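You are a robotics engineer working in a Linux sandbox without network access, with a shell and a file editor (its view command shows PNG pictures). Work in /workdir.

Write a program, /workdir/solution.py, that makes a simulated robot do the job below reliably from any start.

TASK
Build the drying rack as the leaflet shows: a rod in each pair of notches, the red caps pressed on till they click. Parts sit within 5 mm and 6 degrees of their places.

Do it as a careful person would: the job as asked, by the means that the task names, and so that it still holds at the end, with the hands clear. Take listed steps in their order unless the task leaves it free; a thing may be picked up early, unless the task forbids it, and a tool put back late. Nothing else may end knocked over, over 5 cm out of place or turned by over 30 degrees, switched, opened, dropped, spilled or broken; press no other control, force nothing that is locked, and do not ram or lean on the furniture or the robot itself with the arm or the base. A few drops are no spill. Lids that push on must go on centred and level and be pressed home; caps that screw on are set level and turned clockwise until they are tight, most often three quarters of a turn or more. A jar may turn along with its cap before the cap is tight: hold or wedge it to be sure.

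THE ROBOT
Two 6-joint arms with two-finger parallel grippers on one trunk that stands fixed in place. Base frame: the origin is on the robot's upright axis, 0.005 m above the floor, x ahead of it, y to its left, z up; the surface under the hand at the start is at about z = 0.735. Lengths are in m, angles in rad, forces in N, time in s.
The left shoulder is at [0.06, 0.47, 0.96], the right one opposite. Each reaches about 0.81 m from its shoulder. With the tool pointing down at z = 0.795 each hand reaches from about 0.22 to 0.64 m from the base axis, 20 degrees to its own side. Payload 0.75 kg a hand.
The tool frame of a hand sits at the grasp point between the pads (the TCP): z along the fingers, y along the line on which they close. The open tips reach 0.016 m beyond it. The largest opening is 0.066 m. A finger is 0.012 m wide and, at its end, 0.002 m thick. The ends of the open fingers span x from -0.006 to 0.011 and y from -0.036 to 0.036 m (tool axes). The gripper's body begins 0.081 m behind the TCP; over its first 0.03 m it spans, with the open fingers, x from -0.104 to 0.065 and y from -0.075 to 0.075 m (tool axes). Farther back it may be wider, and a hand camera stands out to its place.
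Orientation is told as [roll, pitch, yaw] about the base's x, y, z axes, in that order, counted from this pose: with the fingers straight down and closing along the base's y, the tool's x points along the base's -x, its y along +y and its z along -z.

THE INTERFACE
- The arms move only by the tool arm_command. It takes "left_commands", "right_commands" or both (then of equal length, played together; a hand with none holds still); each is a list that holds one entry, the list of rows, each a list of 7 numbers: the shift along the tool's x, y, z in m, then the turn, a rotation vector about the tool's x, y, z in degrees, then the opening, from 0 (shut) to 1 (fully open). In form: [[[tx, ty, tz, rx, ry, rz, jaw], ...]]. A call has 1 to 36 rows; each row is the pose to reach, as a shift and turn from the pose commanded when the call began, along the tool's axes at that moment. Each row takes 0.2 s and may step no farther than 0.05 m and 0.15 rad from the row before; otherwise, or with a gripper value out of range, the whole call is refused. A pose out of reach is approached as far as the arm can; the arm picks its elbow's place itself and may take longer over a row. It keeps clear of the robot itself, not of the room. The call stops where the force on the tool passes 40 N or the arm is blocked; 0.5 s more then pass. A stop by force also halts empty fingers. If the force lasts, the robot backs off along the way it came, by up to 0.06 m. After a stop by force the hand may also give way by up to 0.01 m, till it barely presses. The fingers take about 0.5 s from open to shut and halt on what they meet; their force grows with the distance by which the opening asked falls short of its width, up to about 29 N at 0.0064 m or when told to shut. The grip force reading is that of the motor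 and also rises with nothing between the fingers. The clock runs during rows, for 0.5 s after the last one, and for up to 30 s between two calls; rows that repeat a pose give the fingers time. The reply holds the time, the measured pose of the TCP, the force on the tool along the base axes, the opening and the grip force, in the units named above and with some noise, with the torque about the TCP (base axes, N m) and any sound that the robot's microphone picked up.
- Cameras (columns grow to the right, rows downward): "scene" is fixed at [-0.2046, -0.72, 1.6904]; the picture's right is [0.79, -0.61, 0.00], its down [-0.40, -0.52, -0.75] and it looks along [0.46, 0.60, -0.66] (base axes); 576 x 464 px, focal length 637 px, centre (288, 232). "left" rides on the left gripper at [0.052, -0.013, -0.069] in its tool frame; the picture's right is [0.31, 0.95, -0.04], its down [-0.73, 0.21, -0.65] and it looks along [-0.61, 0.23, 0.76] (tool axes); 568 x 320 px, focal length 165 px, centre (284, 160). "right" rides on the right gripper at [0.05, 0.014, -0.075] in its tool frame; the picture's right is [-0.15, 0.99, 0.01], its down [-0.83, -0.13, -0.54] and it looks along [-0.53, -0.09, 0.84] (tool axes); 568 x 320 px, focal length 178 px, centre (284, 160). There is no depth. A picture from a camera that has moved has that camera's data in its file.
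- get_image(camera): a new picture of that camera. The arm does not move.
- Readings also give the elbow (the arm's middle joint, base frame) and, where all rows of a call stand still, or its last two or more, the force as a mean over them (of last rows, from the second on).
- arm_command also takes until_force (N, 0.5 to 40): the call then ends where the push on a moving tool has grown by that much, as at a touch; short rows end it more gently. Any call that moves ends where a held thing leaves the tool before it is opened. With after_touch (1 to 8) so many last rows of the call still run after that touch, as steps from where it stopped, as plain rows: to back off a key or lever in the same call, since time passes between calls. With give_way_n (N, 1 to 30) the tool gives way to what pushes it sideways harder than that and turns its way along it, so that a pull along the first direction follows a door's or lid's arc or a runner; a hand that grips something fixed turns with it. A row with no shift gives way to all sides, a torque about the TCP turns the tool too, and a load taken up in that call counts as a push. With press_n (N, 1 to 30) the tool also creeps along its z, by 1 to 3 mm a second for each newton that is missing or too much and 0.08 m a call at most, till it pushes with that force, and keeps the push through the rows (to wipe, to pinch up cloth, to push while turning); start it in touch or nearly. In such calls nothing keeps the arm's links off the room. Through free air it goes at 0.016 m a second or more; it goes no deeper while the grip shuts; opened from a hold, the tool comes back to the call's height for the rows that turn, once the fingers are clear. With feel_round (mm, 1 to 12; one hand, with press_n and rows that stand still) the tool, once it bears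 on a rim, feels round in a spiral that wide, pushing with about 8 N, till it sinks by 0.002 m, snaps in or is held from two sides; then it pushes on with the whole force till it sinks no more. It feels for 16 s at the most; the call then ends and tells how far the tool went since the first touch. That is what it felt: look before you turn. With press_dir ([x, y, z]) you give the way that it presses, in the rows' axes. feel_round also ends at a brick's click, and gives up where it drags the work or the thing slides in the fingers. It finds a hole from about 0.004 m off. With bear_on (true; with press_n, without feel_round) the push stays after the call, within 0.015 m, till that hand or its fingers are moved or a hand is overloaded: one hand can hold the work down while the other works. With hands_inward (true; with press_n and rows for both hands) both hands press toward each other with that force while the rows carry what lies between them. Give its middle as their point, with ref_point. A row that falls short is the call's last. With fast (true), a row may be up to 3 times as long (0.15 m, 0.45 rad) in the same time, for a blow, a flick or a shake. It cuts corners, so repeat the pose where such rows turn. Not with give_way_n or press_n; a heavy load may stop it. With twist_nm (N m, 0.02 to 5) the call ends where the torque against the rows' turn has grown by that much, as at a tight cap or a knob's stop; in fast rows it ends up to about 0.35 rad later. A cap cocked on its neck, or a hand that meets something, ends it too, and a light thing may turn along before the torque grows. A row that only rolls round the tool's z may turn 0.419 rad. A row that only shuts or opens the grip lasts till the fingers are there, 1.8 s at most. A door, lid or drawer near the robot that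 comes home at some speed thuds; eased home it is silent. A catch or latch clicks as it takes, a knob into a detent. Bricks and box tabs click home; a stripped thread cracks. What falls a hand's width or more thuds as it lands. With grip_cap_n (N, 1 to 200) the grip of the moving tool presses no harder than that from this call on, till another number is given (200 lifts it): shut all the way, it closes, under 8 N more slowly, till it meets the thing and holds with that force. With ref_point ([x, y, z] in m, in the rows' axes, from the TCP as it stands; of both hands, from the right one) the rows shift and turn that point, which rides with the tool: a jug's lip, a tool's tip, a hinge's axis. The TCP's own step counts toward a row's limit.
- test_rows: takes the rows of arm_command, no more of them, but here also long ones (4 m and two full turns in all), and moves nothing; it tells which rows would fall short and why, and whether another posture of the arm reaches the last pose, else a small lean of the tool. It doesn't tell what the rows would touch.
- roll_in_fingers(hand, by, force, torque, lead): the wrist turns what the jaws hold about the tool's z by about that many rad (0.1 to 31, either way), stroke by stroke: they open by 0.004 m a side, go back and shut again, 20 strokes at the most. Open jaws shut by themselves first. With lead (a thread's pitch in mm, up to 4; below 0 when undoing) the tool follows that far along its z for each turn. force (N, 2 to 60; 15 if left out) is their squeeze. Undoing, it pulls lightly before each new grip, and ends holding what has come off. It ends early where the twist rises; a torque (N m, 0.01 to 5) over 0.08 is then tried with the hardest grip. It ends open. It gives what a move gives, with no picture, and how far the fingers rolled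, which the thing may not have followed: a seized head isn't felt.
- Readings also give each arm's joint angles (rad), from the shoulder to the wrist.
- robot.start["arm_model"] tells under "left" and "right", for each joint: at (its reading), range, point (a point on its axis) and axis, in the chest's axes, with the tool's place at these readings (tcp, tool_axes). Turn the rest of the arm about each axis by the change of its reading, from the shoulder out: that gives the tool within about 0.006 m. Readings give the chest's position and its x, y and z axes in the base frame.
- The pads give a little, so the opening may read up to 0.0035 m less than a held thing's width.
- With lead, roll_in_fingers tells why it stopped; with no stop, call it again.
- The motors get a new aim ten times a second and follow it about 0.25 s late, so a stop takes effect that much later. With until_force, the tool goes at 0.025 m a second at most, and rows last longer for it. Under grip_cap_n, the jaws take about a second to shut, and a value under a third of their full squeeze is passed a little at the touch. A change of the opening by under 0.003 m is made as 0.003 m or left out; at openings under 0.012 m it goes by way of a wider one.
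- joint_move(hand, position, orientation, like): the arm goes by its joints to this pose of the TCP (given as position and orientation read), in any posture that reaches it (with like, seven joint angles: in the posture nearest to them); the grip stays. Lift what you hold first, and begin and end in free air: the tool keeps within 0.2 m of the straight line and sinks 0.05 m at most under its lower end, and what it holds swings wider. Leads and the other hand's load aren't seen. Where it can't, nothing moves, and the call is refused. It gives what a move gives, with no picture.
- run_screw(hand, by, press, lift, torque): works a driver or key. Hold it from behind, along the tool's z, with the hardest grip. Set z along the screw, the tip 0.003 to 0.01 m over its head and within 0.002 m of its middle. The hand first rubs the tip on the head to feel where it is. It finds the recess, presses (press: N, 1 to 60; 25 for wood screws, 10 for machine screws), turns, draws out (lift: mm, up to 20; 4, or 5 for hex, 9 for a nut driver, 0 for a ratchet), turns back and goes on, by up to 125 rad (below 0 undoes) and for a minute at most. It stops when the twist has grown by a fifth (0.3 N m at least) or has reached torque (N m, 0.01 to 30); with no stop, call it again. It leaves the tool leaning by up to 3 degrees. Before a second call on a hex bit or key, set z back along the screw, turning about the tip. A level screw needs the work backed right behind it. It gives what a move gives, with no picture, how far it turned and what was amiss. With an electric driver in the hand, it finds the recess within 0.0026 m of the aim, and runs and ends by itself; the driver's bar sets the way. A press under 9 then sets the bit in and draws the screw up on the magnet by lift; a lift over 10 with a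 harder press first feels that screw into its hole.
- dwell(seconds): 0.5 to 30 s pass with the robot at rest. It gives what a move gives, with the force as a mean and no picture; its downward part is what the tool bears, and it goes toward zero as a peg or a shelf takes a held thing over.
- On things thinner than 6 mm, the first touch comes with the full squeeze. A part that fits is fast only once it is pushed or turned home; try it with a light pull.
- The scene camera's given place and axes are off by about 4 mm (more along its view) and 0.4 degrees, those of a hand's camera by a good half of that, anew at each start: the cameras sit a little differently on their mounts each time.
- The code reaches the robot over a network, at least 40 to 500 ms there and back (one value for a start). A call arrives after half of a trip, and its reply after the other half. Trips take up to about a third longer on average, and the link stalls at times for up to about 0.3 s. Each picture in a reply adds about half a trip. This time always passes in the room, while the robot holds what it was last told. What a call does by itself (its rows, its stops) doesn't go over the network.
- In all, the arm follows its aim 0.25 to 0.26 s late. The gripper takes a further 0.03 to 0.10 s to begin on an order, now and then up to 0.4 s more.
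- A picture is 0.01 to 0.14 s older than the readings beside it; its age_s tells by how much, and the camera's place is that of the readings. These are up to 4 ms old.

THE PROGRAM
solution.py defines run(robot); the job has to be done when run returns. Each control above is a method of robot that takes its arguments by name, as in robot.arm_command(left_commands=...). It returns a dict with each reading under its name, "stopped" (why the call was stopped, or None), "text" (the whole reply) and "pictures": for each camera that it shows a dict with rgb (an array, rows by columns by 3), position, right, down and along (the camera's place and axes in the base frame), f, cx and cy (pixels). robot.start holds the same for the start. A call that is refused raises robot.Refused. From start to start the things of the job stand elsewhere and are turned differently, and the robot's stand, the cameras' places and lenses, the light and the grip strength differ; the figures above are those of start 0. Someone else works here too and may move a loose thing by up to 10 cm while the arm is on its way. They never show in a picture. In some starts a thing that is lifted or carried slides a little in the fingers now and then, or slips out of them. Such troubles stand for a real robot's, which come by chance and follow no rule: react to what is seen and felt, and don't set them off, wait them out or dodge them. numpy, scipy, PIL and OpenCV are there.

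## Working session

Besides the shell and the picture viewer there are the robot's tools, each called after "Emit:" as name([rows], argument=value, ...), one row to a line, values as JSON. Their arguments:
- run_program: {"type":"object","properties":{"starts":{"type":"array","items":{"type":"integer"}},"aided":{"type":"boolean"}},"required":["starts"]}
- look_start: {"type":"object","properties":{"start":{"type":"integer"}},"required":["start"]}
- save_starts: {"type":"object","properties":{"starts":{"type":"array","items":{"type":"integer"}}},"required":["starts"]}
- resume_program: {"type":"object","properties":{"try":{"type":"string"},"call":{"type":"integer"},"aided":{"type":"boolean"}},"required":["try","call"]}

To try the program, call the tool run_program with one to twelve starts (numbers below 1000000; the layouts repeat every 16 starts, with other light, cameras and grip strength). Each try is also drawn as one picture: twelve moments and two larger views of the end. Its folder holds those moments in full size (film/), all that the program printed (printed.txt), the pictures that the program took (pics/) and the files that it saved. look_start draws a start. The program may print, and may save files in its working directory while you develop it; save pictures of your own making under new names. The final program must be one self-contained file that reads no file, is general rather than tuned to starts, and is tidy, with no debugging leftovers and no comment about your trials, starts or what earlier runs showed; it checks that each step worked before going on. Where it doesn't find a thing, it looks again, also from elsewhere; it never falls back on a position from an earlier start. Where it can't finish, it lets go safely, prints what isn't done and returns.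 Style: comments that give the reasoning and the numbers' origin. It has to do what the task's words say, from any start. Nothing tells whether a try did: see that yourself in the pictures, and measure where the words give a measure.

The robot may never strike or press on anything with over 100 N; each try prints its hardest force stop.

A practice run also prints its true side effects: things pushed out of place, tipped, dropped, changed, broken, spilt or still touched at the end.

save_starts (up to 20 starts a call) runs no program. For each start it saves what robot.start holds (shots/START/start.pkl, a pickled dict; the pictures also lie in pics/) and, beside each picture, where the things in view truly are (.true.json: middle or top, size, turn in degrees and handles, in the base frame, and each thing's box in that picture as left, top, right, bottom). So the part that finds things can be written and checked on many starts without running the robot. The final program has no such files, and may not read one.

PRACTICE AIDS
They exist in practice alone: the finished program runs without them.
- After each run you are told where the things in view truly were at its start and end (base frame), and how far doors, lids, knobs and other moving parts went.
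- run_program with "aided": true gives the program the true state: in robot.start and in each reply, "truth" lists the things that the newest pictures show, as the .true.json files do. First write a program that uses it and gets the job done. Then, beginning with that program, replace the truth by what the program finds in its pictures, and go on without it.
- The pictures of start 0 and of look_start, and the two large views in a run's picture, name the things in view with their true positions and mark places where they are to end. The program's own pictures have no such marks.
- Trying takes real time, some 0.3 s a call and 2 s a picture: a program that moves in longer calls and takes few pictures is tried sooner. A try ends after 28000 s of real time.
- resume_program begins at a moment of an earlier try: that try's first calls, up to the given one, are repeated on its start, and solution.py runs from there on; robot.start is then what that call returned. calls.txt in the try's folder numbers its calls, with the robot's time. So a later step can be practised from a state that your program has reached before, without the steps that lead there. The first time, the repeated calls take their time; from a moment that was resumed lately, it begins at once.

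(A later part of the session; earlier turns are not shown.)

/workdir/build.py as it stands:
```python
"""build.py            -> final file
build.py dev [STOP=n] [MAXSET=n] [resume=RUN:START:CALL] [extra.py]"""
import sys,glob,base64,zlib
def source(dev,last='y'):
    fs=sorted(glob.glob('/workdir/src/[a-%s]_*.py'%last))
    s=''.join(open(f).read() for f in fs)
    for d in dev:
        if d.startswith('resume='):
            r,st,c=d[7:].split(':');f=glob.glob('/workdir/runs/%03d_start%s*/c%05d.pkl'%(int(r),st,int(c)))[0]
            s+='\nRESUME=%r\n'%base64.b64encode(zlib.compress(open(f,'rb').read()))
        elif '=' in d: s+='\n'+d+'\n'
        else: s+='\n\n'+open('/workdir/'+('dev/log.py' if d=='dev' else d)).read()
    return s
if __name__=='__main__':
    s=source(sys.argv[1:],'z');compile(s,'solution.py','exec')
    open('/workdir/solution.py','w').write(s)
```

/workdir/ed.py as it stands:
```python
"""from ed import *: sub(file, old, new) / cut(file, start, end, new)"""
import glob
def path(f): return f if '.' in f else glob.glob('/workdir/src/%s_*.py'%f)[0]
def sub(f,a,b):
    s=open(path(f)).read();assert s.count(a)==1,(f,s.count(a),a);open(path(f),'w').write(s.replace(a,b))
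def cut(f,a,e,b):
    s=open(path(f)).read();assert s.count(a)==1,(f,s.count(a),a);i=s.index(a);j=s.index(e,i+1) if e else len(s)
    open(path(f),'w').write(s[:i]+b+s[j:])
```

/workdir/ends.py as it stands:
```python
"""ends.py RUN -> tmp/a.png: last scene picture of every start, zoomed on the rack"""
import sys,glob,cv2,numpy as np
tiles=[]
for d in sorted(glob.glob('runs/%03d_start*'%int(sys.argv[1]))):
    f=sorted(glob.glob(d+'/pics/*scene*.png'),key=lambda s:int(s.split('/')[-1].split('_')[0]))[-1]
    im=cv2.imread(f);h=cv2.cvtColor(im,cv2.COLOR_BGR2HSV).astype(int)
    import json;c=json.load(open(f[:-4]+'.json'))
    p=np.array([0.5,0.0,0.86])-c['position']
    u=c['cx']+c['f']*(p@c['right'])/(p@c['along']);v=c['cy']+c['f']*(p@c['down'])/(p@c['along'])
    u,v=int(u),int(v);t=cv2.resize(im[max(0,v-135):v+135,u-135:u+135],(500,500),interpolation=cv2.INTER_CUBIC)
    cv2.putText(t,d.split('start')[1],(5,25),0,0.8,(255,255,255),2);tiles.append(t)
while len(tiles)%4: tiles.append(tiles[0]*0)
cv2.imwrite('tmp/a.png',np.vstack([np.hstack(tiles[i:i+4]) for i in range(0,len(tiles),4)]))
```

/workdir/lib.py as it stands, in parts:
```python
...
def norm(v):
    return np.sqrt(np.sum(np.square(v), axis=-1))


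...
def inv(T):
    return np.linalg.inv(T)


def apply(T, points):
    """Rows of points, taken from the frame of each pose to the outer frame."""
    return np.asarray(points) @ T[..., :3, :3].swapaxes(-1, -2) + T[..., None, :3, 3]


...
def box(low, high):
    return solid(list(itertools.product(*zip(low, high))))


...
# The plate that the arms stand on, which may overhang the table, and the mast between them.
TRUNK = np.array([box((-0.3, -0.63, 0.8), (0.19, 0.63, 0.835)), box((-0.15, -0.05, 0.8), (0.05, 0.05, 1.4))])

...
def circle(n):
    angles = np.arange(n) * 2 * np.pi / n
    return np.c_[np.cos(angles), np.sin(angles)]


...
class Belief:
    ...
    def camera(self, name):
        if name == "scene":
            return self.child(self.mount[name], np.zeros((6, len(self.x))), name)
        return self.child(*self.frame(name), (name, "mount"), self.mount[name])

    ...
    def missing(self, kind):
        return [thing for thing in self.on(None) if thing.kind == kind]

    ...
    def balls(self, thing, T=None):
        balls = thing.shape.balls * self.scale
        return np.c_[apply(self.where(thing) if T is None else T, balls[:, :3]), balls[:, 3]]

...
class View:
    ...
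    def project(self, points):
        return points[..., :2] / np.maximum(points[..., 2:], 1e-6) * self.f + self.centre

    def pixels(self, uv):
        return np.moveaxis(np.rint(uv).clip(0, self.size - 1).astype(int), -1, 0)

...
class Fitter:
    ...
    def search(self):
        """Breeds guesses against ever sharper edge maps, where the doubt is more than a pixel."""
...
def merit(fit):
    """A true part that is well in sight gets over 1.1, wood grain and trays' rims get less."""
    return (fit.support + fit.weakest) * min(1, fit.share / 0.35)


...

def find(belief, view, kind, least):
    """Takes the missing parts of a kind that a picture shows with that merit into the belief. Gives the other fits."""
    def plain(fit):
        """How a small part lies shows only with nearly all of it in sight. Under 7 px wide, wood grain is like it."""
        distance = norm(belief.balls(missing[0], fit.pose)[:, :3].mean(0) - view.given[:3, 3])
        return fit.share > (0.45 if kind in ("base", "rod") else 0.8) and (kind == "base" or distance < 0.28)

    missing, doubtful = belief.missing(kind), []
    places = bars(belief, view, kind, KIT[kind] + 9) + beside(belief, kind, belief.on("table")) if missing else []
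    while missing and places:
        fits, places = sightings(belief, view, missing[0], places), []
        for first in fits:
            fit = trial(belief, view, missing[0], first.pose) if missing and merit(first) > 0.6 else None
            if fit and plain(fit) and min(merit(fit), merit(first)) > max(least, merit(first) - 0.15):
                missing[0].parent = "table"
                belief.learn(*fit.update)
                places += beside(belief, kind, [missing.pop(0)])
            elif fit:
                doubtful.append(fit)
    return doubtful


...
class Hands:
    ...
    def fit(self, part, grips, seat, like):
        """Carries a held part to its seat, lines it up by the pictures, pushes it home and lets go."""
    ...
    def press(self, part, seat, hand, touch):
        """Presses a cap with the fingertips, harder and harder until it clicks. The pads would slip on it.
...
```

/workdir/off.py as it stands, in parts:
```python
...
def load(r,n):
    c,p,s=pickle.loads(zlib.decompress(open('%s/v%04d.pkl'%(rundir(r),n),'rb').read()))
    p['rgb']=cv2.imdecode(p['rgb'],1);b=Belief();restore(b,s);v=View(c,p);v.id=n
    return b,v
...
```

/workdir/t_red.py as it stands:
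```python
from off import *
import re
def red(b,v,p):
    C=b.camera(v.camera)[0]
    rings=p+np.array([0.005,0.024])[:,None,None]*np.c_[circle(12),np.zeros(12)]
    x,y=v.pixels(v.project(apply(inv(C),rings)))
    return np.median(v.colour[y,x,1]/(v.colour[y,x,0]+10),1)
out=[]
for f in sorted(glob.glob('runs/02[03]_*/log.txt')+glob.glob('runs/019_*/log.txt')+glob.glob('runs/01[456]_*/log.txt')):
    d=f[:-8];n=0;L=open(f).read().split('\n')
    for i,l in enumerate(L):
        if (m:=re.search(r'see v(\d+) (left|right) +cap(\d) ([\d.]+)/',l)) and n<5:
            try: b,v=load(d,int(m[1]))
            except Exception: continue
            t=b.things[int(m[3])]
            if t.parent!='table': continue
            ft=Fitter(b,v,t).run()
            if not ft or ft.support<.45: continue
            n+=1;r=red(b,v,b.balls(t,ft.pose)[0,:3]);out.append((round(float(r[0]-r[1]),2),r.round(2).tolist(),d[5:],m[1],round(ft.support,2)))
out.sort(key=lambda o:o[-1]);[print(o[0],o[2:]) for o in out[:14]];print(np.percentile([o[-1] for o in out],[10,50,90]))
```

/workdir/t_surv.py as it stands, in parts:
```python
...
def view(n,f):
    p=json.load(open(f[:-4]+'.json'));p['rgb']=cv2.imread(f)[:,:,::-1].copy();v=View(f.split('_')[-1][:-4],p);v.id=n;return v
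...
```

```bash
cd /workdir && export OMP_NUM_THREADS=1; cat > e1.py <<'E'
from ed import *
sub('b','box((-0.3, -0.63, 0.8), (0.19','box((-0.3, -0.63, 0.78), (0.19')
cut('e','def find(belief, view, kind, least):','    missing, doubtful =','''def is_plain(belief, view, thing, fit):
    """Whether a picture is fit to settle that a missing thing is there."""
    if thing is belief.base:
        return fit.share > 0.45
    middle = belief.balls(thing, fit.pose)[:, :3].mean(0)
    rings = middle + np.multiply.outer((0.009, 0.024), np.c_[circle(12), np.zeros(12)])
    x, y = view.pixels(view.project(apply(inv(belief.camera(view.camera)[0]), rings)))
    on_it, around = np.median(view.colour[y, x, 1] / (view.colour[y, x, 0] + 10), 1)
    return (norm(middle - view.given[:3, 3]) < 0.28                    # farther off, wood grain is as wide as a rod
            and fit.share > (0.45 if thing.kind == "rod" else 0.8)     # or it doesn't show which way round it lies
            and (thing.kind != "cap" or on_it > around + 0.25))        # a floor can be red, but not redder in one spot


def find(belief, view, kind, least):
    """Takes the missing parts of a kind that a picture shows with that merit into the belief. Gives the other fits."""
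''')
sub('e','            if fit and plain(fit) and min(merit(fit), merit(first)) > max(least, merit(first) - 0.15):\n','''            good = fit and min(merit(fit), merit(first)) > max(least, merit(first) - 0.15)
            if good and is_plain(belief, view, missing[0], fit):
''')
E
python e1.py; sed -i 's/0.005,0.024/0.009,0.024/; s/out.sort(key=lambda o:o\[-1\])/out.sort()/' t_red.py; python t_red.py; python t_surv.py 21:137 76 | cut -c1-40 | head -8; python t_surv.py 21:138 76 | grep cap
```

```text
0.03 ('023_start146', '271', np.float64(0.56))
0.04 ('023_start146', '268', np.float64(0.54))
0.16 ('023_start146', '267', np.float64(0.53))
0.44 ('016_start86', '231', np.float64(0.85))
0.48 ('016_start86', '230', np.float64(0.87))
0.48 ('016_start93', '26', np.float64(0.86))
0.48 ('016_start93', '269', np.float64(0.82))
0.5 ('016_start91', '258', np.float64(0.77))
0.5 ('019_start104', '17', np.float64(0.87))
0.51 ('016_start93', '271', np.float64(0.87))
0.51 ('019_start102', '18', np.float64(0.88))
0.52 ('016_start93', '268', np.float64(0.87))
0.52 ('019_start104', '261', np.float64(0.85))
0.53 ('020_start104', '280', np.float64(0.93))
[0.77 0.9  0.94]
52 cap [0.351, -0.336, 0.746] sup 0.98 w
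55 cap [0.516, -0.367, 0.748] sup 0.84 w
58 cap [0.577, -0.391, 0.749] sup 0.89 w
58 cap [0.454, -0.357, 0.748] sup 0.87 w
61 teal rail [0.454, -0.23, 0.751] sup 0
61 yellow rail [0.491, -0.24, 0.751] sup
64 teal rail [0.414, -0.22, 0.75] sup 0.
64 yellow rail [0.382, -0.201, 0.75] sup
52 cap [0.482, -0.44, 0.746] sup 0.90 weak 0.90 len 172 share 1.00 dist 0.16
52 cap [0.551, -0.409, 0.745] sup 0.89 weak 0.89 len 229 share 1.00 dist 0.18
62 cap [0.644, -0.396, 0.744] sup 0.87 weak 0.87 len 145 share 1.00 dist 0.24
67 cap [0.717, -0.369, 0.745] sup 0.91 weak 0.91 len 168 share 1.00 dist 0.16
```

```bash
cd /workdir && export OMP_NUM_THREADS=1; cat > t_near.py <<'E'
"""t_near.py RUN: fit attempts, high forces, sounds"""
import glob,re,sys,pickle,numpy as np
for d in sorted(glob.glob('runs/%03d_start*'%int(sys.argv[1]))):
    o=[];cur=None;press=[];mode='';snd=[];hi=[]
    for l in open(d+'/log.txt'):
        c=l[1:5].strip()
        if m:=re.search(r' (FIT|TAKE|PRESS|SEAT|recheck|STOCK|LAYDOWN) ?(\S*) ?(\S*)',l):
            if cur and cur[1]>4: o.append('%s@%s x%d'%(cur[0],cur[2],(cur[1]-1)//2))
            cur=[m[3],0,c] if m[1]=='FIT' else None;mode=m[1]+' '+m[3][:6]
        if cur and 'measured' in l: cur[1]+=1
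        if m:=re.search(r'F \[(\S+) (\S+) (\S+)\]',l):
            F=np.linalg.norm([float(x) for x in m.groups()])
            if 'PRESS' in mode:
                if not press or press[-1][0]<int(c)-2: press.append([int(c),F])
                press[-1]=[int(c),max(F,press[-1][1])]
            elif F>19 and (not hi or hi[-1][0]<int(c)-5): hi.append((int(c),mode,round(F)))
        if m:=re.search(r'heard: ([^|]*)',l): snd.append(m[1].strip()[:24]+'@'+c)
    C=pickle.load(open(d+'/calls.pkl','rb'));tr=[(c[8],round(float(np.linalg.norm(c[6][:3])))) for c in C if c[1]=='travel' and np.linalg.norm(c[6][:3])>17]
    print(d[5:],o,'press',[round(p[1]) for p in press],'\n    hi',hi,'travel',tr[:5],snd)
E
python t_near.py 23
```

```text
023_start144 [] press [7, 21, 2, 23, 2, 25, 1, 21] 
    hi [] travel [] ['snap@795', 'snap@878', 'snap@933', 'snap@1021']
023_start146 ['rod13@480 x2'] press [5, 22, 2, 17, 5, 20, 1, 20] 
    hi [] travel [] ['snap@931', 'snap@1016', 'snap@1073', 'snap@1153']
023_start149 ['teal2@378 x2', 'rod13@501 x2', 'rod15@1274 x2'] press [1, 14, 2, 20, 3, 17, 1, 16] 
    hi [] travel [] ['snap@935', 'snap@987', 'snap@1039', 'snap@1094']
023_start150 [] press [1, 24, 5, 16, 6, 21, 2, 19] 
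    hi [] travel [] ['snap@811', 'snap@871', 'snap@923', 'snap@980']
023_start152 ['teal2@300 x2'] press [5, 14, 1, 17, 7, 15, 1, 17] 
    hi [] travel [] ['snap@863', 'snap@926', 'snap@977', 'snap@1032']
023_start156 ['post19@98 x3', 'teal1@374 x2'] press [3, 21, 1, 18, 1, 18, 1, 22] 
    hi [] travel [] ['snap@896', 'snap@949', 'snap@1029', 'snap@1081']
023_start157 [] press [15, 5, 16, 0, 17, 5, 19] 
    hi [] travel [] ['snap@827', 'snap@915', 'snap@968', 'snap@1025']
023_start158 [] press [2, 17, 6, 10, 1, 22, 3, 24] 
    hi [] travel [] ['snap@910', 'snap@963', 'snap@1019', 'snap@1074']
```

```bash
cd /workdir && cat src/a_math.py src/b_arm.py src/h_seats.py; python build.py dev
```

```text
"""Builds the drying rack: posts, teal rails, lower rods, yellow rails, red caps, upper rods.

The arms' readings are off by far more than the fits allow, so all aiming is done by sight. Edge models of the
parts are laid onto the pictures of all three cameras, and one filter keeps the parts' poses together with the
errors of arms and cameras. A part is lined up over its seat until the pictures agree, lowered by feel, and looked
at again after the hand has let go. Whatever goes wrong is a Setback: the robot takes stock and tries anew.
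"""
import itertools
from collections import namedtuple

import cv2
import numpy as np
from scipy.spatial import ConvexHull, cKDTree
from scipy.spatial.transform import Rotation

MM, DEG = 1e-3, np.pi / 180
EX, EY, EZ = np.eye(3)
HANDS = ("left", "right")
OTHER = {"left": "right", "right": "left"}


# ---------------------------------------------------------------- geometry

def norm(v):
    return np.sqrt(np.sum(np.square(v), axis=-1))


def unit(v):
    return np.asarray(v) / np.maximum(norm(v), 1e-12)[..., None]


def wrap(angle, period=2 * np.pi):
    return (angle + period / 2) % period - period / 2


def rot(vector):
    return cv2.Rodrigues(np.array(vector, float))[0]


def rotvec(R):
    return Rotation.from_matrix(R).as_rotvec()


def pose(p=(0, 0, 0), R=np.eye(3)):
    """A 4 by 4 pose, or an array of them."""
    T = np.zeros(np.broadcast_shapes(np.shape(p)[:-1], np.shape(R)[:-2]) + (4, 4))
    T[..., :3, :3], T[..., :3, 3], T[..., 3, 3] = R, p, 1
    return T


def inv(T):
    return np.linalg.inv(T)


def apply(T, points):
    """Rows of points, taken from the frame of each pose to the outer frame."""
    return np.asarray(points) @ T[..., :3, :3].swapaxes(-1, -2) + T[..., None, :3, 3]


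def nudge(v):
    """The pose of a small motion: three shifts, then a rotation vector."""
    return pose(v[:3], rot(v[3:]))


def shifted(T, by):
    return pose(T[..., :3, 3] + by, T[..., :3, :3])


def gap(A, B):
    """Shift and turn, in the outer frame's axes, that take pose A to pose B."""
    return np.r_[B[:3, 3] - A[:3, 3], rotvec(B[:3, :3] @ A[:3, :3].T)]


def advanced(T, v):
    """The inverse of gap: advanced(A, gap(A, B)) is B."""
    return pose(T[:3, 3] + v[:3], rot(v[3:]) @ T[:3, :3])


def heading(v):
    return np.arctan2(v[1], v[0])


def swing(a, b):
    """The smallest rotation that takes direction a to direction b."""
    axis = np.cross(a, b)
    return rot(unit(axis) * np.arctan2(norm(axis), np.dot(a, b)))


def axes_along(z, x):
    """Rotations whose third axis is z and whose first is as near to x as can be."""
    z = unit(z)
    y = unit(np.cross(z, x))
    return np.stack(np.broadcast_arrays(np.cross(y, z), y, z), -1)


# ---------------------------------------------------------------- the arms' build

# Link lengths as in robot.start["arm_model"]. The joints are counted right-handed about z, y, y, z, y, z.
SHOULDER = {"left": np.array([0.06, 0.47, 0.96]), "right": np.array([0.06, -0.47, 0.96])}
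UPPER_ARM, FOREARM, WRIST = np.array([0.06, 0, 0.3]), 0.3, 0.2
# The model's ranges less a little. The elbow stays bent by 0.25 rad and the wrist by 0.12 rad, always
# to the same side, so that the robot's own choice of posture is the one that is reckoned with here.
JOINT_LOW = np.array([-2.0, -1.7, 0.45, -3.03, 0.12, -3.03])
JOINT_HIGH = np.array([2.0, 1.215, 2.95, 3.03, 2.18, 3.03])
# Kept free when planning, for the corrections that the pictures ask for later.
JOINT_SPARE = np.array([0.05, 0.04, 0.12, 0.15, 0.13, 0.15])


def turns(axis, angles):
    """Rotation matrices about one axis, for an array of angles."""
    K = np.cross(np.eye(3), axis)
    angles = np.asarray(angles)[..., None, None]
    return np.eye(3) + np.sin(angles) * K + (1 - np.cos(angles)) * (K @ K)


def forward(hand, q):
    """Poses of the upper arm, the forearm and the tool."""
    q = np.moveaxis(q, -1, 0)
    upper = turns(EZ, q[0]) @ turns(EY, q[1])
    fore = upper @ turns(EY, q[2]) @ turns(EZ, q[3])
    tool = fore @ turns(EY, q[4]) @ turns(EZ, q[5])
    elbow = SHOULDER[hand] + upper @ UPPER_ARM
    tcp = elbow + FOREARM * fore[..., 2] + WRIST * tool[..., 2]
    return pose(SHOULDER[hand], upper), pose(elbow, fore), pose(tcp, tool)


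def inverse(hand, T):
    """Joint angles for tool poses. A pose that is too far away gives a straight elbow."""
    w = T[..., :3, 3] - WRIST * T[..., :3, 2] - SHOULDER[hand]
    a, crook = norm(UPPER_ARM), np.arctan2(UPPER_ARM[0], UPPER_ARM[2])
    bend = np.arccos(np.clip((norm(w) ** 2 - a * a - FOREARM ** 2) / (2 * a * FOREARM), -1, 1))
    pan = np.arctan2(w[..., 1], w[..., 0])
    lift = (np.arctan2(norm(w[..., :2]), w[..., 2]) - crook
            - np.arctan2(FOREARM * np.sin(bend), a + FOREARM * np.cos(bend)))
    M = turns(EY, -lift - bend - crook) @ turns(EZ, -pan) @ T[..., :3, :3]
    return np.stack([pan, lift, bend + crook, np.arctan2(M[..., 1, 2], M[..., 0, 2]),
                     np.arccos(np.clip(M[..., 2, 2], -1, 1)), np.arctan2(M[..., 2, 1], -M[..., 2, 0])], -1)


def in_range(q, spare=1.0):
    return np.all((q > JOINT_LOW + spare * JOINT_SPARE) & (q < JOINT_HIGH - spare * JOINT_SPARE), -1)


def strain(q):
    """Grows from 0 to about 1 for each joint that nears the end of its range."""
    room = np.minimum(q - JOINT_LOW, JOINT_HIGH - q) / JOINT_SPARE
    return np.exp((1 - room.clip(1)) / 1.5).sum(-1)


def jacobian(hand, q):
    """Shift and turn of the tool for a turn of each joint, 6 by 6."""
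    upper, fore, tool = (T[:3].T for T in forward(hand, q))
    axes = np.array([EZ, upper[1], upper[1], fore[2], fore[1], tool[2]])
    points = np.array([upper[3], upper[3], fore[3], fore[3], tool[3] - WRIST * tool[2], tool[3]])
    return np.c_[np.cross(axes, tool[3] - points), axes].T


def solid(corners):
    """A convex body as 18 planes (outward normal, offset), repeated where it has fewer."""
    return np.resize(np.unique(ConvexHull(corners).equations.round(6) + 0.0, axis=0), (18, 4))


def box(low, high):
    return solid(list(itertools.product(*zip(low, high))))


def placed(solids, T, scale=1.0, grow=0.0):
    normals = solids[..., :3] @ T[:3, :3].T
    return np.concatenate([normals, (scale * solids[..., 3] - normals @ T[:3, 3] - grow)[..., None]], -1)


def outside(solids, points):
    """How far, at the least, each point is from the nearest of the solids."""
    return (np.tensordot(points, solids[..., :3], (-1, -1)) + solids[..., 3]).max(-1).min(-1)


def hidden(solids, eye, points):
    """Which of the points lie behind or in one of the solids, seen from the eye."""
    a = solids @ np.r_[eye, 1]
    b = (points @ solids[..., :3].reshape(-1, 3).T).reshape(len(points), *a.shape) + solids[..., 3]
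    i, j = np.nonzero(~((a > 0) & (b > 0)).any(-1))
    a, b = a[j], b[i, j]
    t = a / np.where(a == b, 1, a - b)
    through = np.where(a > 0, t, 0).max(-1) < np.where(b > 0, t, 1).min(-1)
    return np.bincount(i[through], minlength=len(points)) > 0


class Limb:
    """A convex piece of an arm, given by sections (z, x from, x to, y from, y to) in mm of its link's frame."""

    def __init__(self, link, sections, finger=0):
        self.link, self.finger = link, finger
        sections = np.array(sections) * MM
        skin = []
        for a, b in zip(sections, sections[1:]):
            for z, x0, x1, y0, y1 in np.linspace(a, b, int(abs(a[0] - b[0]) / 0.03) + 2):
                xs, ys = (np.linspace(u, v, int(abs(u - v) / 0.04) + 2) for u, v in ((x0, x1), (y0, y1)))
                skin += [(x, y * (finger or 1), z) for x in xs for y in ys if x in (x0, x1) or y in (y0, y1)]
        self.skin = np.unique(skin, axis=0)
        self.solid = solid(self.skin)
        self.middle = self.skin.mean(0)
        self.radius = norm(self.skin - self.middle).max()

    def frame(self, links, opening):
        return links[self.link] @ pose(EY * self.finger * opening / 2) if self.finger else links[self.link]


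FINGER = [(16, -5, 8, 0, 2.5), (0, -11, 13, 0, 8), (-25, -19, 20, 0, 17), (-55, -28, 28, 0, 24), (-78, -28, 28, 0, 24)]


def limbs(camera):
    """An arm's pieces: the sizes that the task tells, the rest measured in pictures. The camera comes last."""
    x, y, z = camera / MM
    return [Limb(0, [(40, -30, 45, -45, 45), (325, -30, 85, -45, 45)]),
            Limb(1, [(-25, -50, 50, -50, 50), (110, -45, 45, -45, 45)]),
            Limb(1, [(110, -25, 25, -25, 25), (220, -28, 28, -48, 48), (322, -25, 25, -48, 48)]),
            Limb(2, FINGER, 1), Limb(2, FINGER, -1),
            Limb(2, [(-76, -28, 22, -75, 75), (-112, -28, 22, -75, 75)]),
            Limb(2, [(-112, -36, 30, -38, 38), (-160, -36, 36, -48, 48), (-220, -30, 30, -48, 48)]),
            Limb(2, [(-90, -100, -28, -24, 24), (-115, -113, -28, -24, 24), (-140, -108, -28, -24, 24)]),
            Limb(2, [(z + 12, 30, x + 15, y - 15, y + 15), (z - 22, 20, x + 15, y - 15, y + 15)])]


# The plate that the arms stand on, which may overhang the table, and the mast between them.
TRUNK = np.array([box((-0.3, -0.63, 0.78), (0.19, 0.63, 0.835)), box((-0.15, -0.05, 0.8), (0.05, 0.05, 1.4))])


# ---------------------------------------------------------------- where the parts go

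class Seat:
    """The place of one part, told by the points at which it rests on the parts before it.

    mates: pairs of a seat and a point (mm) of its part. ledges: the heights (mm) above the end position at
    which the part can catch on its way down. leeway: how far (mm) to the side it may be and still go in.
    force: the push (N) that takes it home.
    """

    def __init__(self, kind, mates=(), ledges=(0,), leeway=3.5, force=2.5):
        self.kind, self.mates, self.force = kind, mates, force
        self.ledges, self.leeway = np.array(ledges) * MM, leeway * MM
        self.rest = 0.0055 if kind == "cap" and ledges[0] else 0  # a cap is only started on its pin, and pressed later
        self.part, self.setbacks = None, 0
        self.checks = 0  # how often the part was found to be home
        self.clicks = 0  # how many had been heard before it came

    @property
    def bearers(self):
        return [seat.part for seat, _ in self.mates]

    @property
    def hover(self):
        return self.ledges[0] + 0.03

    def points(self, belief, lift=0.0):
        """Where the part meets its bearers when it is so far above the end. Posts guide it along their own axes."""
        guided = min(lift, self.ledges[0])
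        return np.array([apply(belief.where(seat.part), [np.array(point) * MM * belief.scale + guided * EZ])[0]
                         for seat, point in self.mates]) + (lift - guided) * EZ

    def pose(self, belief, lift=0.0, like=None):
        """The part's pose there. Of the orientations that are as good, the one nearest to like."""
        points = self.points(belief, lift)
        span = points[-1] - points[0]
        if like is not None and len(points) == 2:
            span = span * np.sign(span @ like[:, 2 if self.kind == "rod" else 0] + 1e-9)
        R = np.eye(3) if len(points) == 1 else axes_along(span, EZ) if self.kind == "rod" else axes_along(EZ, span)
        if like is not None and SHAPES[self.kind].is_round:
            R = swing(like[:, 2], R[:, 2]) @ like
        return pose(points.mean(0), R)

    def misfit(self, belief, part):
        """How high a part is at each bearer, how far to the side of its way at the most, and how much it is turned."""
        T = belief.where(part)
        lift = T[2, 3] - self.pose(belief)[2, 3]
        wanted, points = self.pose(belief, lift, T[:3, :3]), self.points(belief, lift)
        off = apply(T @ inv(wanted), points) - points
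        return lift + off[:, 2], norm(off[:, :2]).max(), norm(gap(wanted, T)[3:])

    def holds_home(self, belief, part):
        """The task allows 5 mm and 6 degrees; the rest is left for what the pictures get wrong."""
        heights, aside, turn = self.misfit(belief, part)
        return -5 * MM < heights.min() and heights.max() < 3 * MM and aside < 3.6 * MM and turn < 5 * DEG


def rack(belief):
    """The seats, in the leaflet's steps. Within a step the far ones come first, so that nothing is reached over."""
    base = Seat("base")
    base.part = belief.base
    ends = [[Seat("post", [(base, (x, y, SOCKET_FLOOR))], [SOCKET_TOP - SOCKET_FLOOR], 2, 9)
             for y in (-SOCKET_Y, SOCKET_Y)] for x in (-SOCKET_X, SOCKET_X)]
    posts = ends[0] + ends[1]
    teal = [Seat("teal rail", [(post, (0, 0, COLLAR)) for post in pair],
                 [POST_LENGTH - COLLAR, SHOULDER_HEIGHT - COLLAR], 2.4, 5) for pair in ends]
    yellow = [Seat("yellow rail", [(post, (0, 0, SHOULDER_HEIGHT)) for post in pair],
                   [POST_LENGTH - SHOULDER_HEIGHT], 2.4, 5) for pair in ends]
    caps = [Seat("cap", [(post, (0, 0, SHOULDER_HEIGHT + BAR))], [POST_LENGTH - SHOULDER_HEIGHT - BAR], 2.2, 9)
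            for post in posts]
    lower, upper = ([Seat("rod", [(rail, (x, 0, BAR + 6)) for rail in rails], [TOOTH - BAR], 2.4, 3) for x in NOTCHES]
                    for rails in (teal, yellow))
    return [posts, teal, lower, yellow, caps, upper]
```

Emit:
run_program(starts=[160,161,162,163,164,165,166,167])

```text
start 160: the program ran to its end; ended at 1933 s after 1261 calls; force stops 0; side effects: none; picture: runs/024_start160/film.png
truly, at the start (base frame, m): drying rack base middle [0.42, 0.141, 0.756], turned -74.0 degrees; wooden rack post middle [0.628, -0.138, 0.754], turned -168.0 degrees; wooden rack post middle [0.593, -0.145, 0.754], turned -168.0 degrees; wooden rack post middle [0.558, -0.152, 0.754], turned -168.0 degrees; wooden rack post middle [0.523, -0.159, 0.754], turned -168.0 degrees; teal notched rail middle [0.483, -0.165, 0.75], turned -168.0 degrees; teal notched rail middle [0.406, -0.186, 0.75], turned -169.0 degrees; wooden drying rod middle [0.306, 0.532, 0.753], turned 105.0 degrees; wooden drying rod middle [0.314, 0.503, 0.753], turned -75.0 degrees; wooden drying rod middle [0.321, 0.474, 0.753], turned -75.0 degrees; wooden drying rod middle [0.329, 0.445, 0.753], turned -75.0 degrees; yellow notched rail middle [0.37, -0.188, 0.75], turned -168.0 degrees; yellow notched rail middle [0.445, -0.172, 0.75], turned -168.0 degrees; wooden drying rod middle [0.337, 0.416, 0.753], turned -75.0 degrees; wooden drying rod middle [0.345, 0.387, 0.753], turned -75.0 degrees; wooden drying rod middle [0.352, 0.358, 0.753], turned -75.0 degrees
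truly, at the end (base frame, m): drying rack base middle [0.42, 0.141, 0.756], turned -74.0 degrees; wooden rack post middle [0.313, 0.232, 0.843], turned 15.0 degrees; wooden rack post middle [0.379, 0.006, 0.843], turned 87.0 degrees; wooden rack post middle [0.461, 0.275, 0.843], turned -162.0 degrees; teal notched rail middle [0.387, 0.253, 0.846], turned 106.0 degrees; teal notched rail middle [0.453, 0.028, 0.846], turned -74.0 degrees; wooden drying rod middle [0.47, 0.153, 0.854], turned 16.0 degrees; wooden drying rod middle [0.437, 0.145, 0.854], turned -164.0 degrees; wooden drying rod middle [0.404, 0.135, 0.854], turned -164.0 degrees; wooden drying rod middle [0.372, 0.125, 0.854], turned -164.0 degrees; yellow notched rail middle [0.453, 0.028, 0.921], turned 106.0 degrees; yellow notched rail middle [0.388, 0.253, 0.921], turned -74.0 degrees; wooden drying rod middle [0.47, 0.155, 0.929], turned -164.0 degrees; wooden drying rod middle [0.437, 0.146, 0.929], turned -164.0 degrees; wooden drying rod middle [0.405, 0.136, 0.929], turned -164.0 degrees; wooden drying rod middle [0.372, 0.126, 0.929], turned 16.0 degrees
Setback: the yellow rail isn't where it was seen
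Setback: the right arm stopped: stopped in row 11 (right hand): the held thing left the tool; the commanded pose is now the measured one
The rack is built, and all caps have clicked.
done 20
calls 1261 t 1931.4 wall 2658 cpu 304 pics 369 MB 508

start 161: the program ran to its end; ended at 1852 s after 1286 calls; force stops 0; side effects: none; picture: runs/024_start161/film.png
truly, at the start (base frame, m): drying rack base middle [0.519, 0.03, 0.761], turned -104.0 degrees; wooden rack post middle [0.581, -0.275, 0.759], turned -176.0 degrees; wooden rack post middle [0.544, -0.278, 0.759], turned -176.0 degrees; wooden rack post middle [0.507, -0.281, 0.759], turned -176.0 degrees; wooden rack post middle [0.468, -0.268, 0.759], turned 4.0 degrees; teal notched rail middle [0.389, -0.277, 0.755], turned -174.0 degrees; teal notched rail middle [0.348, -0.29, 0.755], turned -178.0 degrees; wooden drying rod middle [0.418, 0.445, 0.758], turned 95.0 degrees; wooden drying rod middle [0.421, 0.414, 0.758], turned -85.0 degrees; wooden drying rod middle [0.423, 0.383, 0.758], turned -85.0 degrees; wooden drying rod middle [0.426, 0.351, 0.758], turned -85.0 degrees; yellow notched rail middle [0.428, -0.284, 0.755], turned 4.0 degrees; yellow notched rail middle [0.301, -0.306, 0.755], turned 3.0 degrees; wooden drying rod middle [0.428, 0.32, 0.758], turned -85.0 degrees; wooden drying rod middle [0.431, 0.289, 0.758], turned -85.0 degrees; wooden drying rod middle [0.433, 0.257, 0.758], turned -85.0 degrees
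truly, at the end (base frame, m): drying rack base middle [0.519, 0.03, 0.761], turned -104.0 degrees; wooden rack post middle [0.412, -0.069, 0.852], turned -5.0 degrees; wooden rack post middle [0.471, 0.169, 0.852], turned 56.0 degrees; wooden rack post middle [0.568, -0.108, 0.852], turned 78.0 degrees; teal notched rail middle [0.49, -0.088, 0.855], turned 76.0 degrees; teal notched rail middle [0.549, 0.149, 0.855], turned -104.0 degrees; wooden drying rod middle [0.571, 0.016, 0.864], turned 166.0 degrees; wooden drying rod middle [0.537, 0.027, 0.864], turned -14.0 degrees; wooden drying rod middle [0.502, 0.033, 0.864], turned 166.0 degrees; wooden drying rod middle [0.468, 0.041, 0.864], turned 166.0 degrees; yellow notched rail middle [0.49, -0.088, 0.933], turned -104.0 degrees; yellow notched rail middle [0.549, 0.15, 0.933], turned -104.0 degrees; wooden drying rod middle [0.571, 0.017, 0.942], turned -14.0 degrees; wooden drying rod middle [0.537, 0.025, 0.942], turned 166.0 degrees; wooden drying rod middle [0.503, 0.036, 0.942], turned -14.0 degrees; wooden drying rod middle [0.468, 0.043, 0.942], turned -14.0 degrees
The rack is built, and all caps have clicked.
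done 20
calls 1286 t 1850.2 wall 2491 cpu 284 pics 376 MB 517

start 162: the program ran to its end; ended at 2190 s after 1261 calls; force stops 0; side effects: none; picture: runs/024_start162/film.png
truly, at the start (base frame, m): drying rack base middle [0.399, 0.166, 0.763], turned -66.0 degrees; wooden rack post middle [0.596, -0.067, 0.761], turned -164.0 degrees; wooden rack post middle [0.562, -0.077, 0.761], turned -164.0 degrees; wooden rack post middle [0.527, -0.086, 0.761], turned -164.0 degrees; wooden rack post middle [0.493, -0.096, 0.761], turned -164.0 degrees; teal notched rail middle [0.416, -0.114, 0.757], turned 16.0 degrees; teal notched rail middle [0.342, -0.135, 0.757], turned 16.0 degrees; wooden drying rod middle [0.28, 0.594, 0.76], turned -79.0 degrees; wooden drying rod middle [0.285, 0.565, 0.76], turned -79.0 degrees; wooden drying rod middle [0.291, 0.535, 0.76], turned -79.0 degrees; wooden drying rod middle [0.297, 0.505, 0.76], turned -79.0 degrees; yellow notched rail middle [0.379, -0.125, 0.757], turned 16.0 degrees; yellow notched rail middle [0.453, -0.104, 0.757], turned 16.0 degrees; wooden drying rod middle [0.303, 0.476, 0.76], turned -79.0 degrees; wooden drying rod middle [0.309, 0.446, 0.76], turned -79.0 degrees; wooden drying rod middle [0.315, 0.417, 0.76], turned -79.0 degrees
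truly, at the end (base frame, m): drying rack base middle [0.399, 0.166, 0.763], turned -66.0 degrees; wooden rack post middle [0.281, 0.243, 0.85], turned 71.0 degrees; wooden rack post middle [0.376, 0.027, 0.85], turned 86.0 degrees; wooden rack post middle [0.422, 0.305, 0.85], turned 68.0 degrees; wooden rack post middle [0.517, 0.089, 0.85], turned 68.0 degrees; teal notched rail middle [0.352, 0.273, 0.853], turned -66.0 degrees; teal notched rail middle [0.447, 0.058, 0.853], turned -66.0 degrees; wooden drying rod middle [0.415, 0.174, 0.937], turned -156.0 degrees; wooden drying rod middle [0.353, 0.146, 0.862], turned -156.0 degrees; wooden drying rod middle [0.383, 0.16, 0.862], turned -156.0 degrees; wooden drying rod middle [0.416, 0.171, 0.862], turned -156.0 degrees; yellow notched rail middle [0.447, 0.058, 0.928], turned -66.0 degrees; yellow notched rail middle [0.352, 0.274, 0.928], turned -66.0 degrees; wooden drying rod middle [0.446, 0.186, 0.862], turned -156.0 degrees; wooden drying rod middle [0.446, 0.187, 0.937], turned -156.0 degrees; wooden drying rod middle [0.384, 0.159, 0.937], turned -156.0 degrees
The rack is built, and all caps have clicked.
done 20
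calls 1261 t 2187.4 wall 2987 cpu 347 pics 386 MB 488

start 163: the program ran to its end; ended at 2218 s after 1186 calls; force stops 0; side effects: none; picture: runs/024_start163/film.png
truly, at the start (base frame, m): drying rack base middle [0.481, -0.098, 0.772], turned -97.0 degrees; wooden rack post middle [0.631, -0.426, 0.769], turned 174.0 degrees; wooden rack post middle [0.591, -0.422, 0.769], turned 174.0 degrees; wooden rack post middle [0.551, -0.417, 0.769], turned 174.0 degrees; wooden rack post middle [0.511, -0.413, 0.769], turned 174.0 degrees; teal notched rail middle [0.467, -0.405, 0.765], turned 174.0 degrees; teal notched rail middle [0.424, -0.4, 0.765], turned -6.0 degrees; wooden drying rod middle [0.536, 0.343, 0.768], turned 86.0 degrees; wooden drying rod middle [0.534, 0.309, 0.768], turned -94.0 degrees; wooden drying rod middle [0.532, 0.275, 0.768], turned -94.0 degrees; wooden drying rod middle [0.529, 0.241, 0.768], turned -94.0 degrees; yellow notched rail middle [0.337, -0.403, 0.765], turned 178.0 degrees; yellow notched rail middle [0.38, -0.404, 0.765], turned -4.0 degrees; wooden drying rod middle [0.527, 0.208, 0.768], turned -94.0 degrees; wooden drying rod middle [0.525, 0.174, 0.768], turned -94.0 degrees; wooden drying rod middle [0.522, 0.14, 0.768], turned -94.0 degrees
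truly, at the end (base frame, m): drying rack base middle [0.481, -0.098, 0.772], turned -97.0 degrees; wooden rack post middle [0.379, -0.218, 0.87], turned 114.0 degrees; wooden rack post middle [0.411, 0.044, 0.87], turned 83.0 degrees; wooden rack post middle [0.551, -0.24, 0.87], turned -38.0 degrees; wooden rack post middle [0.584, 0.023, 0.87], turned 6.0 degrees; teal notched rail middle [0.466, -0.229, 0.873], turned -97.0 degrees; teal notched rail middle [0.498, 0.033, 0.873], turned -97.0 degrees; wooden drying rod middle [0.539, -0.106, 0.882], turned -7.0 degrees; wooden drying rod middle [0.501, -0.101, 0.882], turned 173.0 degrees; wooden drying rod middle [0.463, -0.096, 0.882], turned 173.0 degrees; wooden drying rod middle [0.426, -0.091, 0.882], turned 173.0 degrees; yellow notched rail middle [0.498, 0.034, 0.958], turned -97.0 degrees; yellow notched rail middle [0.465, -0.229, 0.958], turned -97.0 degrees; wooden drying rod middle [0.539, -0.105, 0.967], turned 173.0 degrees; wooden drying rod middle [0.5, -0.099, 0.967], turned 173.0 degrees; wooden drying rod middle [0.462, -0.095, 0.967], turned -7.0 degrees
The rack is built, and all caps have clicked.
done 20
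calls 1186 t 2217.2 wall 2871 cpu 301 pics 367 MB 520

start 164: the program ran to its end; ended at 1955 s after 1230 calls; force stops 0; side effects: none; picture: runs/024_start164/film.png
truly, at the start (base frame, m): drying rack base middle [0.518, -0.002, 0.76], turned -105.0 degrees; wooden rack post middle [0.607, -0.307, 0.758], turned 171.0 degrees; wooden rack post middle [0.57, -0.301, 0.758], turned 171.0 degrees; wooden rack post middle [0.533, -0.296, 0.758], turned 171.0 degrees; wooden rack post middle [0.496, -0.29, 0.758], turned 171.0 degrees; teal notched rail middle [0.415, -0.274, 0.754], turned 171.0 degrees; teal notched rail middle [0.336, -0.262, 0.754], turned -9.0 degrees; wooden drying rod middle [0.615, 0.435, 0.757], turned 78.0 degrees; wooden drying rod middle [0.608, 0.404, 0.757], turned -102.0 degrees; wooden drying rod middle [0.601, 0.374, 0.757], turned -102.0 degrees; wooden drying rod middle [0.595, 0.343, 0.757], turned -102.0 degrees; yellow notched rail middle [0.455, -0.28, 0.754], turned 171.0 degrees; yellow notched rail middle [0.375, -0.268, 0.754], turned 174.0 degrees; wooden drying rod middle [0.588, 0.312, 0.757], turned -102.0 degrees; wooden drying rod middle [0.581, 0.281, 0.757], turned -102.0 degrees; wooden drying rod middle [0.574, 0.251, 0.757], turned -102.0 degrees
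truly, at the end (base frame, m): drying rack base middle [0.518, -0.002, 0.76], turned -105.0 degrees; wooden rack post middle [0.41, -0.1, 0.851], turned 94.0 degrees; wooden rack post middle [0.471, 0.137, 0.851], turned 63.0 degrees; wooden rack post middle [0.566, -0.141, 0.851], turned -21.0 degrees; wooden rack post middle [0.627, 0.097, 0.851], turned -168.0 degrees; teal notched rail middle [0.488, -0.12, 0.854], turned -105.0 degrees; teal notched rail middle [0.55, 0.117, 0.854], turned 75.0 degrees; wooden drying rod middle [0.536, -0.004, 0.941], turned -14.0 degrees; wooden drying rod middle [0.468, 0.014, 0.863], turned 165.0 degrees; wooden drying rod middle [0.57, -0.015, 0.863], turned 165.0 degrees; wooden drying rod middle [0.536, -0.005, 0.863], turned 166.0 degrees; yellow notched rail middle [0.488, -0.12, 0.932], turned 75.0 degrees; yellow notched rail middle [0.549, 0.117, 0.932], turned -104.0 degrees; wooden drying rod middle [0.501, 0.003, 0.863], turned 166.0 degrees; wooden drying rod middle [0.57, -0.014, 0.941], turned 166.0 degrees; wooden drying rod middle [0.502, 0.003, 0.941], turned -14.0 degrees
The rack is built, and all caps have clicked.
done 20
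calls 1230 t 1952.7 wall 2643 cpu 291 pics 370 MB 514

start 165: the program ran to its end; ended at 2023 s after 1224 calls; force stops 0; side effects: none; picture: runs/024_start165/film.png
truly, at the start (base frame, m): drying rack base middle [0.567, -0.063, 0.768], turned -94.0 degrees; wooden rack post middle [0.619, -0.406, 0.766], turned 163.0 degrees; wooden rack post middle [0.575, -0.397, 0.765], turned 172.0 degrees; wooden rack post middle [0.537, -0.392, 0.765], turned 172.0 degrees; wooden rack post middle [0.499, -0.387, 0.765], turned 172.0 degrees; teal notched rail middle [0.335, -0.362, 0.761], turned 172.0 degrees; teal notched rail middle [0.376, -0.367, 0.761], turned 172.0 degrees; wooden drying rod middle [0.551, 0.377, 0.764], turned 83.0 degrees; wooden drying rod middle [0.547, 0.345, 0.764], turned -97.0 degrees; wooden drying rod middle [0.543, 0.313, 0.764], turned -97.0 degrees; wooden drying rod middle [0.539, 0.282, 0.764], turned -97.0 degrees; yellow notched rail middle [0.457, -0.378, 0.761], turned 172.0 degrees; yellow notched rail middle [0.417, -0.373, 0.761], turned -11.0 degrees; wooden drying rod middle [0.535, 0.25, 0.764], turned -97.0 degrees; wooden drying rod middle [0.531, 0.218, 0.764], turned -97.0 degrees; wooden drying rod middle [0.527, 0.186, 0.764], turned -97.0 degrees
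truly, at the end (base frame, m): drying rack base middle [0.567, -0.063, 0.768], turned -94.0 degrees; wooden rack post middle [0.477, -0.183, 0.861], turned -46.0 degrees; wooden rack post middle [0.494, 0.067, 0.861], turned 4.0 degrees; wooden rack post middle [0.641, -0.194, 0.861], turned -26.0 degrees; wooden rack post middle [0.658, 0.056, 0.861], turned 132.0 degrees; teal notched rail middle [0.575, 0.061, 0.864], turned 86.0 degrees; teal notched rail middle [0.559, -0.189, 0.864], turned -94.0 degrees; wooden drying rod middle [0.621, -0.068, 0.873], turned -4.0 degrees; wooden drying rod middle [0.586, -0.065, 0.873], turned 176.0 degrees; wooden drying rod middle [0.549, -0.063, 0.873], turned 176.0 degrees; wooden drying rod middle [0.513, -0.06, 0.873], turned -4.0 degrees; yellow notched rail middle [0.559, -0.189, 0.945], turned 86.0 degrees; yellow notched rail middle [0.576, 0.062, 0.945], turned 87.0 degrees; wooden drying rod middle [0.621, -0.067, 0.954], turned -4.0 degrees; wooden drying rod middle [0.585, -0.065, 0.954], turned 176.0 degrees; wooden drying rod middle [0.549, -0.063, 0.954], turned -4.0 degrees
The rack is built, and all caps have clicked.
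done 20
calls 1224 t 2020.0 wall 2660 cpu 262 pics 367 MB 526

start 166: the program ran to its end; ended at 1816 s after 1174 calls; force stops 0; side effects: none; picture: runs/024_start166/film.png
truly, at the start (base frame, m): drying rack base middle [0.505, -0.047, 0.769], turned -105.0 degrees; wooden rack post middle [0.568, -0.392, 0.766], turned 166.0 degrees; wooden rack post middle [0.533, -0.383, 0.766], turned 166.0 degrees; wooden rack post middle [0.498, -0.374, 0.766], turned 166.0 degrees; wooden rack post middle [0.464, -0.365, 0.766], turned 166.0 degrees; teal notched rail middle [0.426, -0.352, 0.762], turned 166.0 degrees; teal notched rail middle [0.356, -0.333, 0.762], turned 166.0 degrees; wooden drying rod middle [0.576, 0.363, 0.765], turned 82.0 degrees; wooden drying rod middle [0.572, 0.333, 0.765], turned -98.0 degrees; wooden drying rod middle [0.567, 0.303, 0.765], turned -98.0 degrees; wooden drying rod middle [0.563, 0.273, 0.765], turned -98.0 degrees; yellow notched rail middle [0.314, -0.323, 0.762], turned 169.0 degrees; yellow notched rail middle [0.388, -0.343, 0.762], turned 166.0 degrees; wooden drying rod middle [0.558, 0.244, 0.765], turned -98.0 degrees; wooden drying rod middle [0.554, 0.214, 0.765], turned -98.0 degrees; wooden drying rod middle [0.55, 0.184, 0.765], turned -98.0 degrees
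truly, at the end (base frame, m): drying rack base middle [0.505, -0.047, 0.769], turned -105.0 degrees; wooden rack post middle [0.401, -0.141, 0.855], turned 93.0 degrees; wooden rack post middle [0.461, 0.086, 0.855], turned 79.0 degrees; wooden rack post middle [0.55, -0.18, 0.855], turned 82.0 degrees; teal notched rail middle [0.476, -0.16, 0.858], turned 75.0 degrees; teal notched rail middle [0.535, 0.067, 0.858], turned 76.0 degrees; wooden drying rod middle [0.554, -0.06, 0.867], turned -15.0 degrees; wooden drying rod middle [0.521, -0.052, 0.867], turned 165.0 degrees; wooden drying rod middle [0.489, -0.043, 0.867], turned 165.0 degrees; wooden drying rod middle [0.456, -0.034, 0.867], turned 165.0 degrees; yellow notched rail middle [0.536, 0.067, 0.933], turned 75.0 degrees; yellow notched rail middle [0.476, -0.16, 0.933], turned -105.0 degrees; wooden drying rod middle [0.555, -0.06, 0.942], turned 165.0 degrees; wooden drying rod middle [0.522, -0.051, 0.942], turned 165.0 degrees; wooden drying rod middle [0.489, -0.042, 0.942], turned -15.0 degrees; wooden drying rod middle [0.457, -0.032, 0.942], turned -15.0 degrees
The rack is built, and all caps have clicked.
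done 20
calls 1174 t 1813.8 wall 2476 cpu 275 pics 359 MB 523

start 167: the program ran to its end; ended at 1643 s after 1164 calls; force stops 0; side effects: none; picture: runs/024_start167/film.png
truly, at the start (base frame, m): drying rack base middle [0.478, -0.004, 0.755], turned -70.0 degrees; wooden rack post middle [0.698, -0.284, 0.752], turned 2.0 degrees; wooden rack post middle [0.662, -0.285, 0.752], turned 2.0 degrees; wooden rack post middle [0.626, -0.286, 0.752], turned 2.0 degrees; wooden rack post middle [0.589, -0.287, 0.752], turned 2.0 degrees; teal notched rail middle [0.432, -0.289, 0.748], turned -179.0 degrees; teal notched rail middle [0.472, -0.287, 0.748], turned -178.0 degrees; wooden drying rod middle [0.393, 0.407, 0.751], turned 102.0 degrees; wooden drying rod middle [0.4, 0.377, 0.751], turned -78.0 degrees; wooden drying rod middle [0.407, 0.347, 0.751], turned -78.0 degrees; wooden drying rod middle [0.413, 0.317, 0.751], turned -78.0 degrees; yellow notched rail middle [0.55, -0.294, 0.748], turned 179.0 degrees; yellow notched rail middle [0.511, -0.286, 0.748], turned -178.0 degrees; wooden drying rod middle [0.42, 0.287, 0.751], turned -78.0 degrees; wooden drying rod middle [0.426, 0.257, 0.751], turned -78.0 degrees; wooden drying rod middle [0.433, 0.228, 0.751], turned -78.0 degrees
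truly, at the end (base frame, m): drying rack base middle [0.407, -0.014, 0.755], turned -68.0 degrees; wooden rack post middle [0.377, -0.154, 0.843], turned 128.0 degrees; wooden rack post middle [0.524, -0.096, 0.843], turned 77.0 degrees; teal notched rail middle [0.451, -0.124, 0.846], turned -69.0 degrees; teal notched rail middle [0.363, 0.097, 0.846], turned 112.0 degrees; wooden drying rod middle [0.455, 0.006, 0.854], turned 22.0 degrees; wooden drying rod middle [0.424, -0.009, 0.854], turned -158.0 degrees; wooden drying rod middle [0.391, -0.021, 0.854], turned -158.0 degrees; wooden drying rod middle [0.359, -0.033, 0.854], turned -158.0 degrees; yellow notched rail middle [0.363, 0.097, 0.922], turned 112.0 degrees; yellow notched rail middle [0.451, -0.125, 0.922], turned 112.0 degrees; wooden drying rod middle [0.455, 0.005, 0.931], turned -159.0 degrees; wooden drying rod middle [0.423, -0.009, 0.931], turned -159.0 degrees; wooden drying rod middle [0.391, -0.02, 0.931], turned 21.0 degrees; wooden drying rod middle [0.359, -0.033, 0.931], turned 21.0 degrees; red post cap middle [0.29, 0.068, 0.935], turned 30.0 degrees
Setback: the base was moved meanwhile
The rack is built, and all caps have clicked.
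done 20
calls 1164 t 1641.8 wall 2316 cpu 318 pics 350 MB 509
```

```bash
cd /workdir && export OMP_NUM_THREADS=1; python t_near.py 24; for s in 160 167; do echo == $s; grep -E "SETBACK|FORGET|SEEK|TEXT.*(thud|left the)|LAYDOWN|STOCK|find v.*(base|yellow rail y)" runs/024_start$s/log.txt | cut -c1-200; done; grep -h "SEEK 4" runs/024_*/log.txt; sed -i 's/\[0.5,0.0,0.86\]/[0.48,0.02,0.86]/; s/135/160/g' ends.py; python ends.py 24
```

```text
024_start160 [] press [6, 15, 2, 16, 3, 15, 2, 15] 
    hi [] travel [] ['snap@832', 'snap@917', 'snap@969', 'snap@1053']
024_start161 ['cap5@888 x2'] press [6, 15, 6, 17, 2, 16, 5, 15] 
    hi [] travel [] ['snap@869', 'snap@942', 'snap@1025', 'snap@1082']
024_start162 [] press [1, 21, 1, 23, 5, 22, 2, 11] 
    hi [] travel [] ['snap@835', 'snap@923', 'snap@977', 'snap@1054']
024_start163 ['rod10@1031 x2'] press [3, 16, 4, 12, 6, 16, 2, 24] 
    hi [] travel [] ['snap@810', 'snap@868', 'snap@920', 'snap@973']
024_start164 [] press [1, 17, 2, 21, 2, 22, 2, 14] 
    hi [] travel [] ['snap@839', 'snap@889', 'snap@975', 'snap@1025']
024_start165 [] press [2, 17, 6, 17, 6, 17, 2, 15] 
    hi [] travel [] ['snap@864', 'snap@918', 'snap@966', 'snap@1021']
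024_start166 ['cap7@873 x2'] press [1, 15, 6, 18, 4, 21, 1, 24] 
    hi [] travel [] ['snap@797', 'snap@857', 'snap@918', 'snap@974']
024_start167 [] press [6, 22, 2, 19, 5, 17, 1, 19] 
    hi [] travel [] ['snap@790', 'snap@845', 'snap@904', 'snap@961']
== 160
[   8     7]   find v1 base base0[42.7 14.5 76.6] z[0.0 0.0 1.0] left [] 0.9s
[  41   101]   find v15 yellow rail yell3[36.9 -18.6 75.0] z[0.0 0.0 1.0] yell4[44.5 -17.1 75.0] z[-0.0 0.0 1.0] left [] 2.5s
[  57   160]  SEEK 4 missing []
[ 634   957] SETBACK in take the yellow rail isn't where it was seen
[ 634   957] STOCK
[ 642   973]  FORGET yell3
[ 644   979]   find v200 yellow rail yell3[39.3 -20.4 75.2] z[0.0 0.0 1.0] left [] 2.8s
[ 644   979]  SEEK 3 missing []
[ 706  1078] TEXT arm_command right joints allow a turn about the tool's z of: [2.094, -4.014] | stopped in row 11 (right hand): the held thing left the tool; the commanded pose is now the measured on
[ 706  1078] SETBACK in travel the right arm stopped: stopped in row 11 (right hand): the held thing left the tool; the commanded pose is now the measured one
[ 706  1078] STOCK
[ 706  1078]  FORGET yell4
[ 713  1092]   find v217 yellow rail yell4[43.7 -15.8 75.1] z[-0.0 0.0 1.0] left [] 2.7s
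[ 713  1092]  SEEK 3 missing []
[1257  1918] STOCK
[1260  1931]  SEEK 3 missing []
== 167
[   8     9]   find v1 base base0[46.9 -0.0 76.7] z[-0.0 0.0 1.0] left [] 0.9s
[  42    94] SETBACK in survey the base was moved meanwhile
[  43    94]   find v15 base base0[39.8 -1.1 76.7] z[0.0 -0.0 1.0] left [] 1.0s
[  78   198]   find v31 yellow rail yell3[51.0 -28.2 75.1] z[0.0 -0.0 1.0] left [1.7 0.9 0.6] 3.6s
[  82   221]   find v33 yellow rail yell4[55.0 -29.0 75.1] z[-0.0 -0.0 1.0] left [] 2.2s
[  93   253]  SEEK 4 missing []
[1160  1628] STOCK
[1163  1642]  SEEK 3 missing []
[  57   160]  SEEK 4 missing []
[  55   165]  SEEK 4 missing []
[  64   200]  SEEK 4 missing []
[  61   209]  SEEK 4 missing []
[  59   197]  SEEK 4 missing []
[  62   189]  SEEK 4 missing []
[  60   171]  SEEK 4 missing []
[  93   253]  SEEK 4 missing []
```

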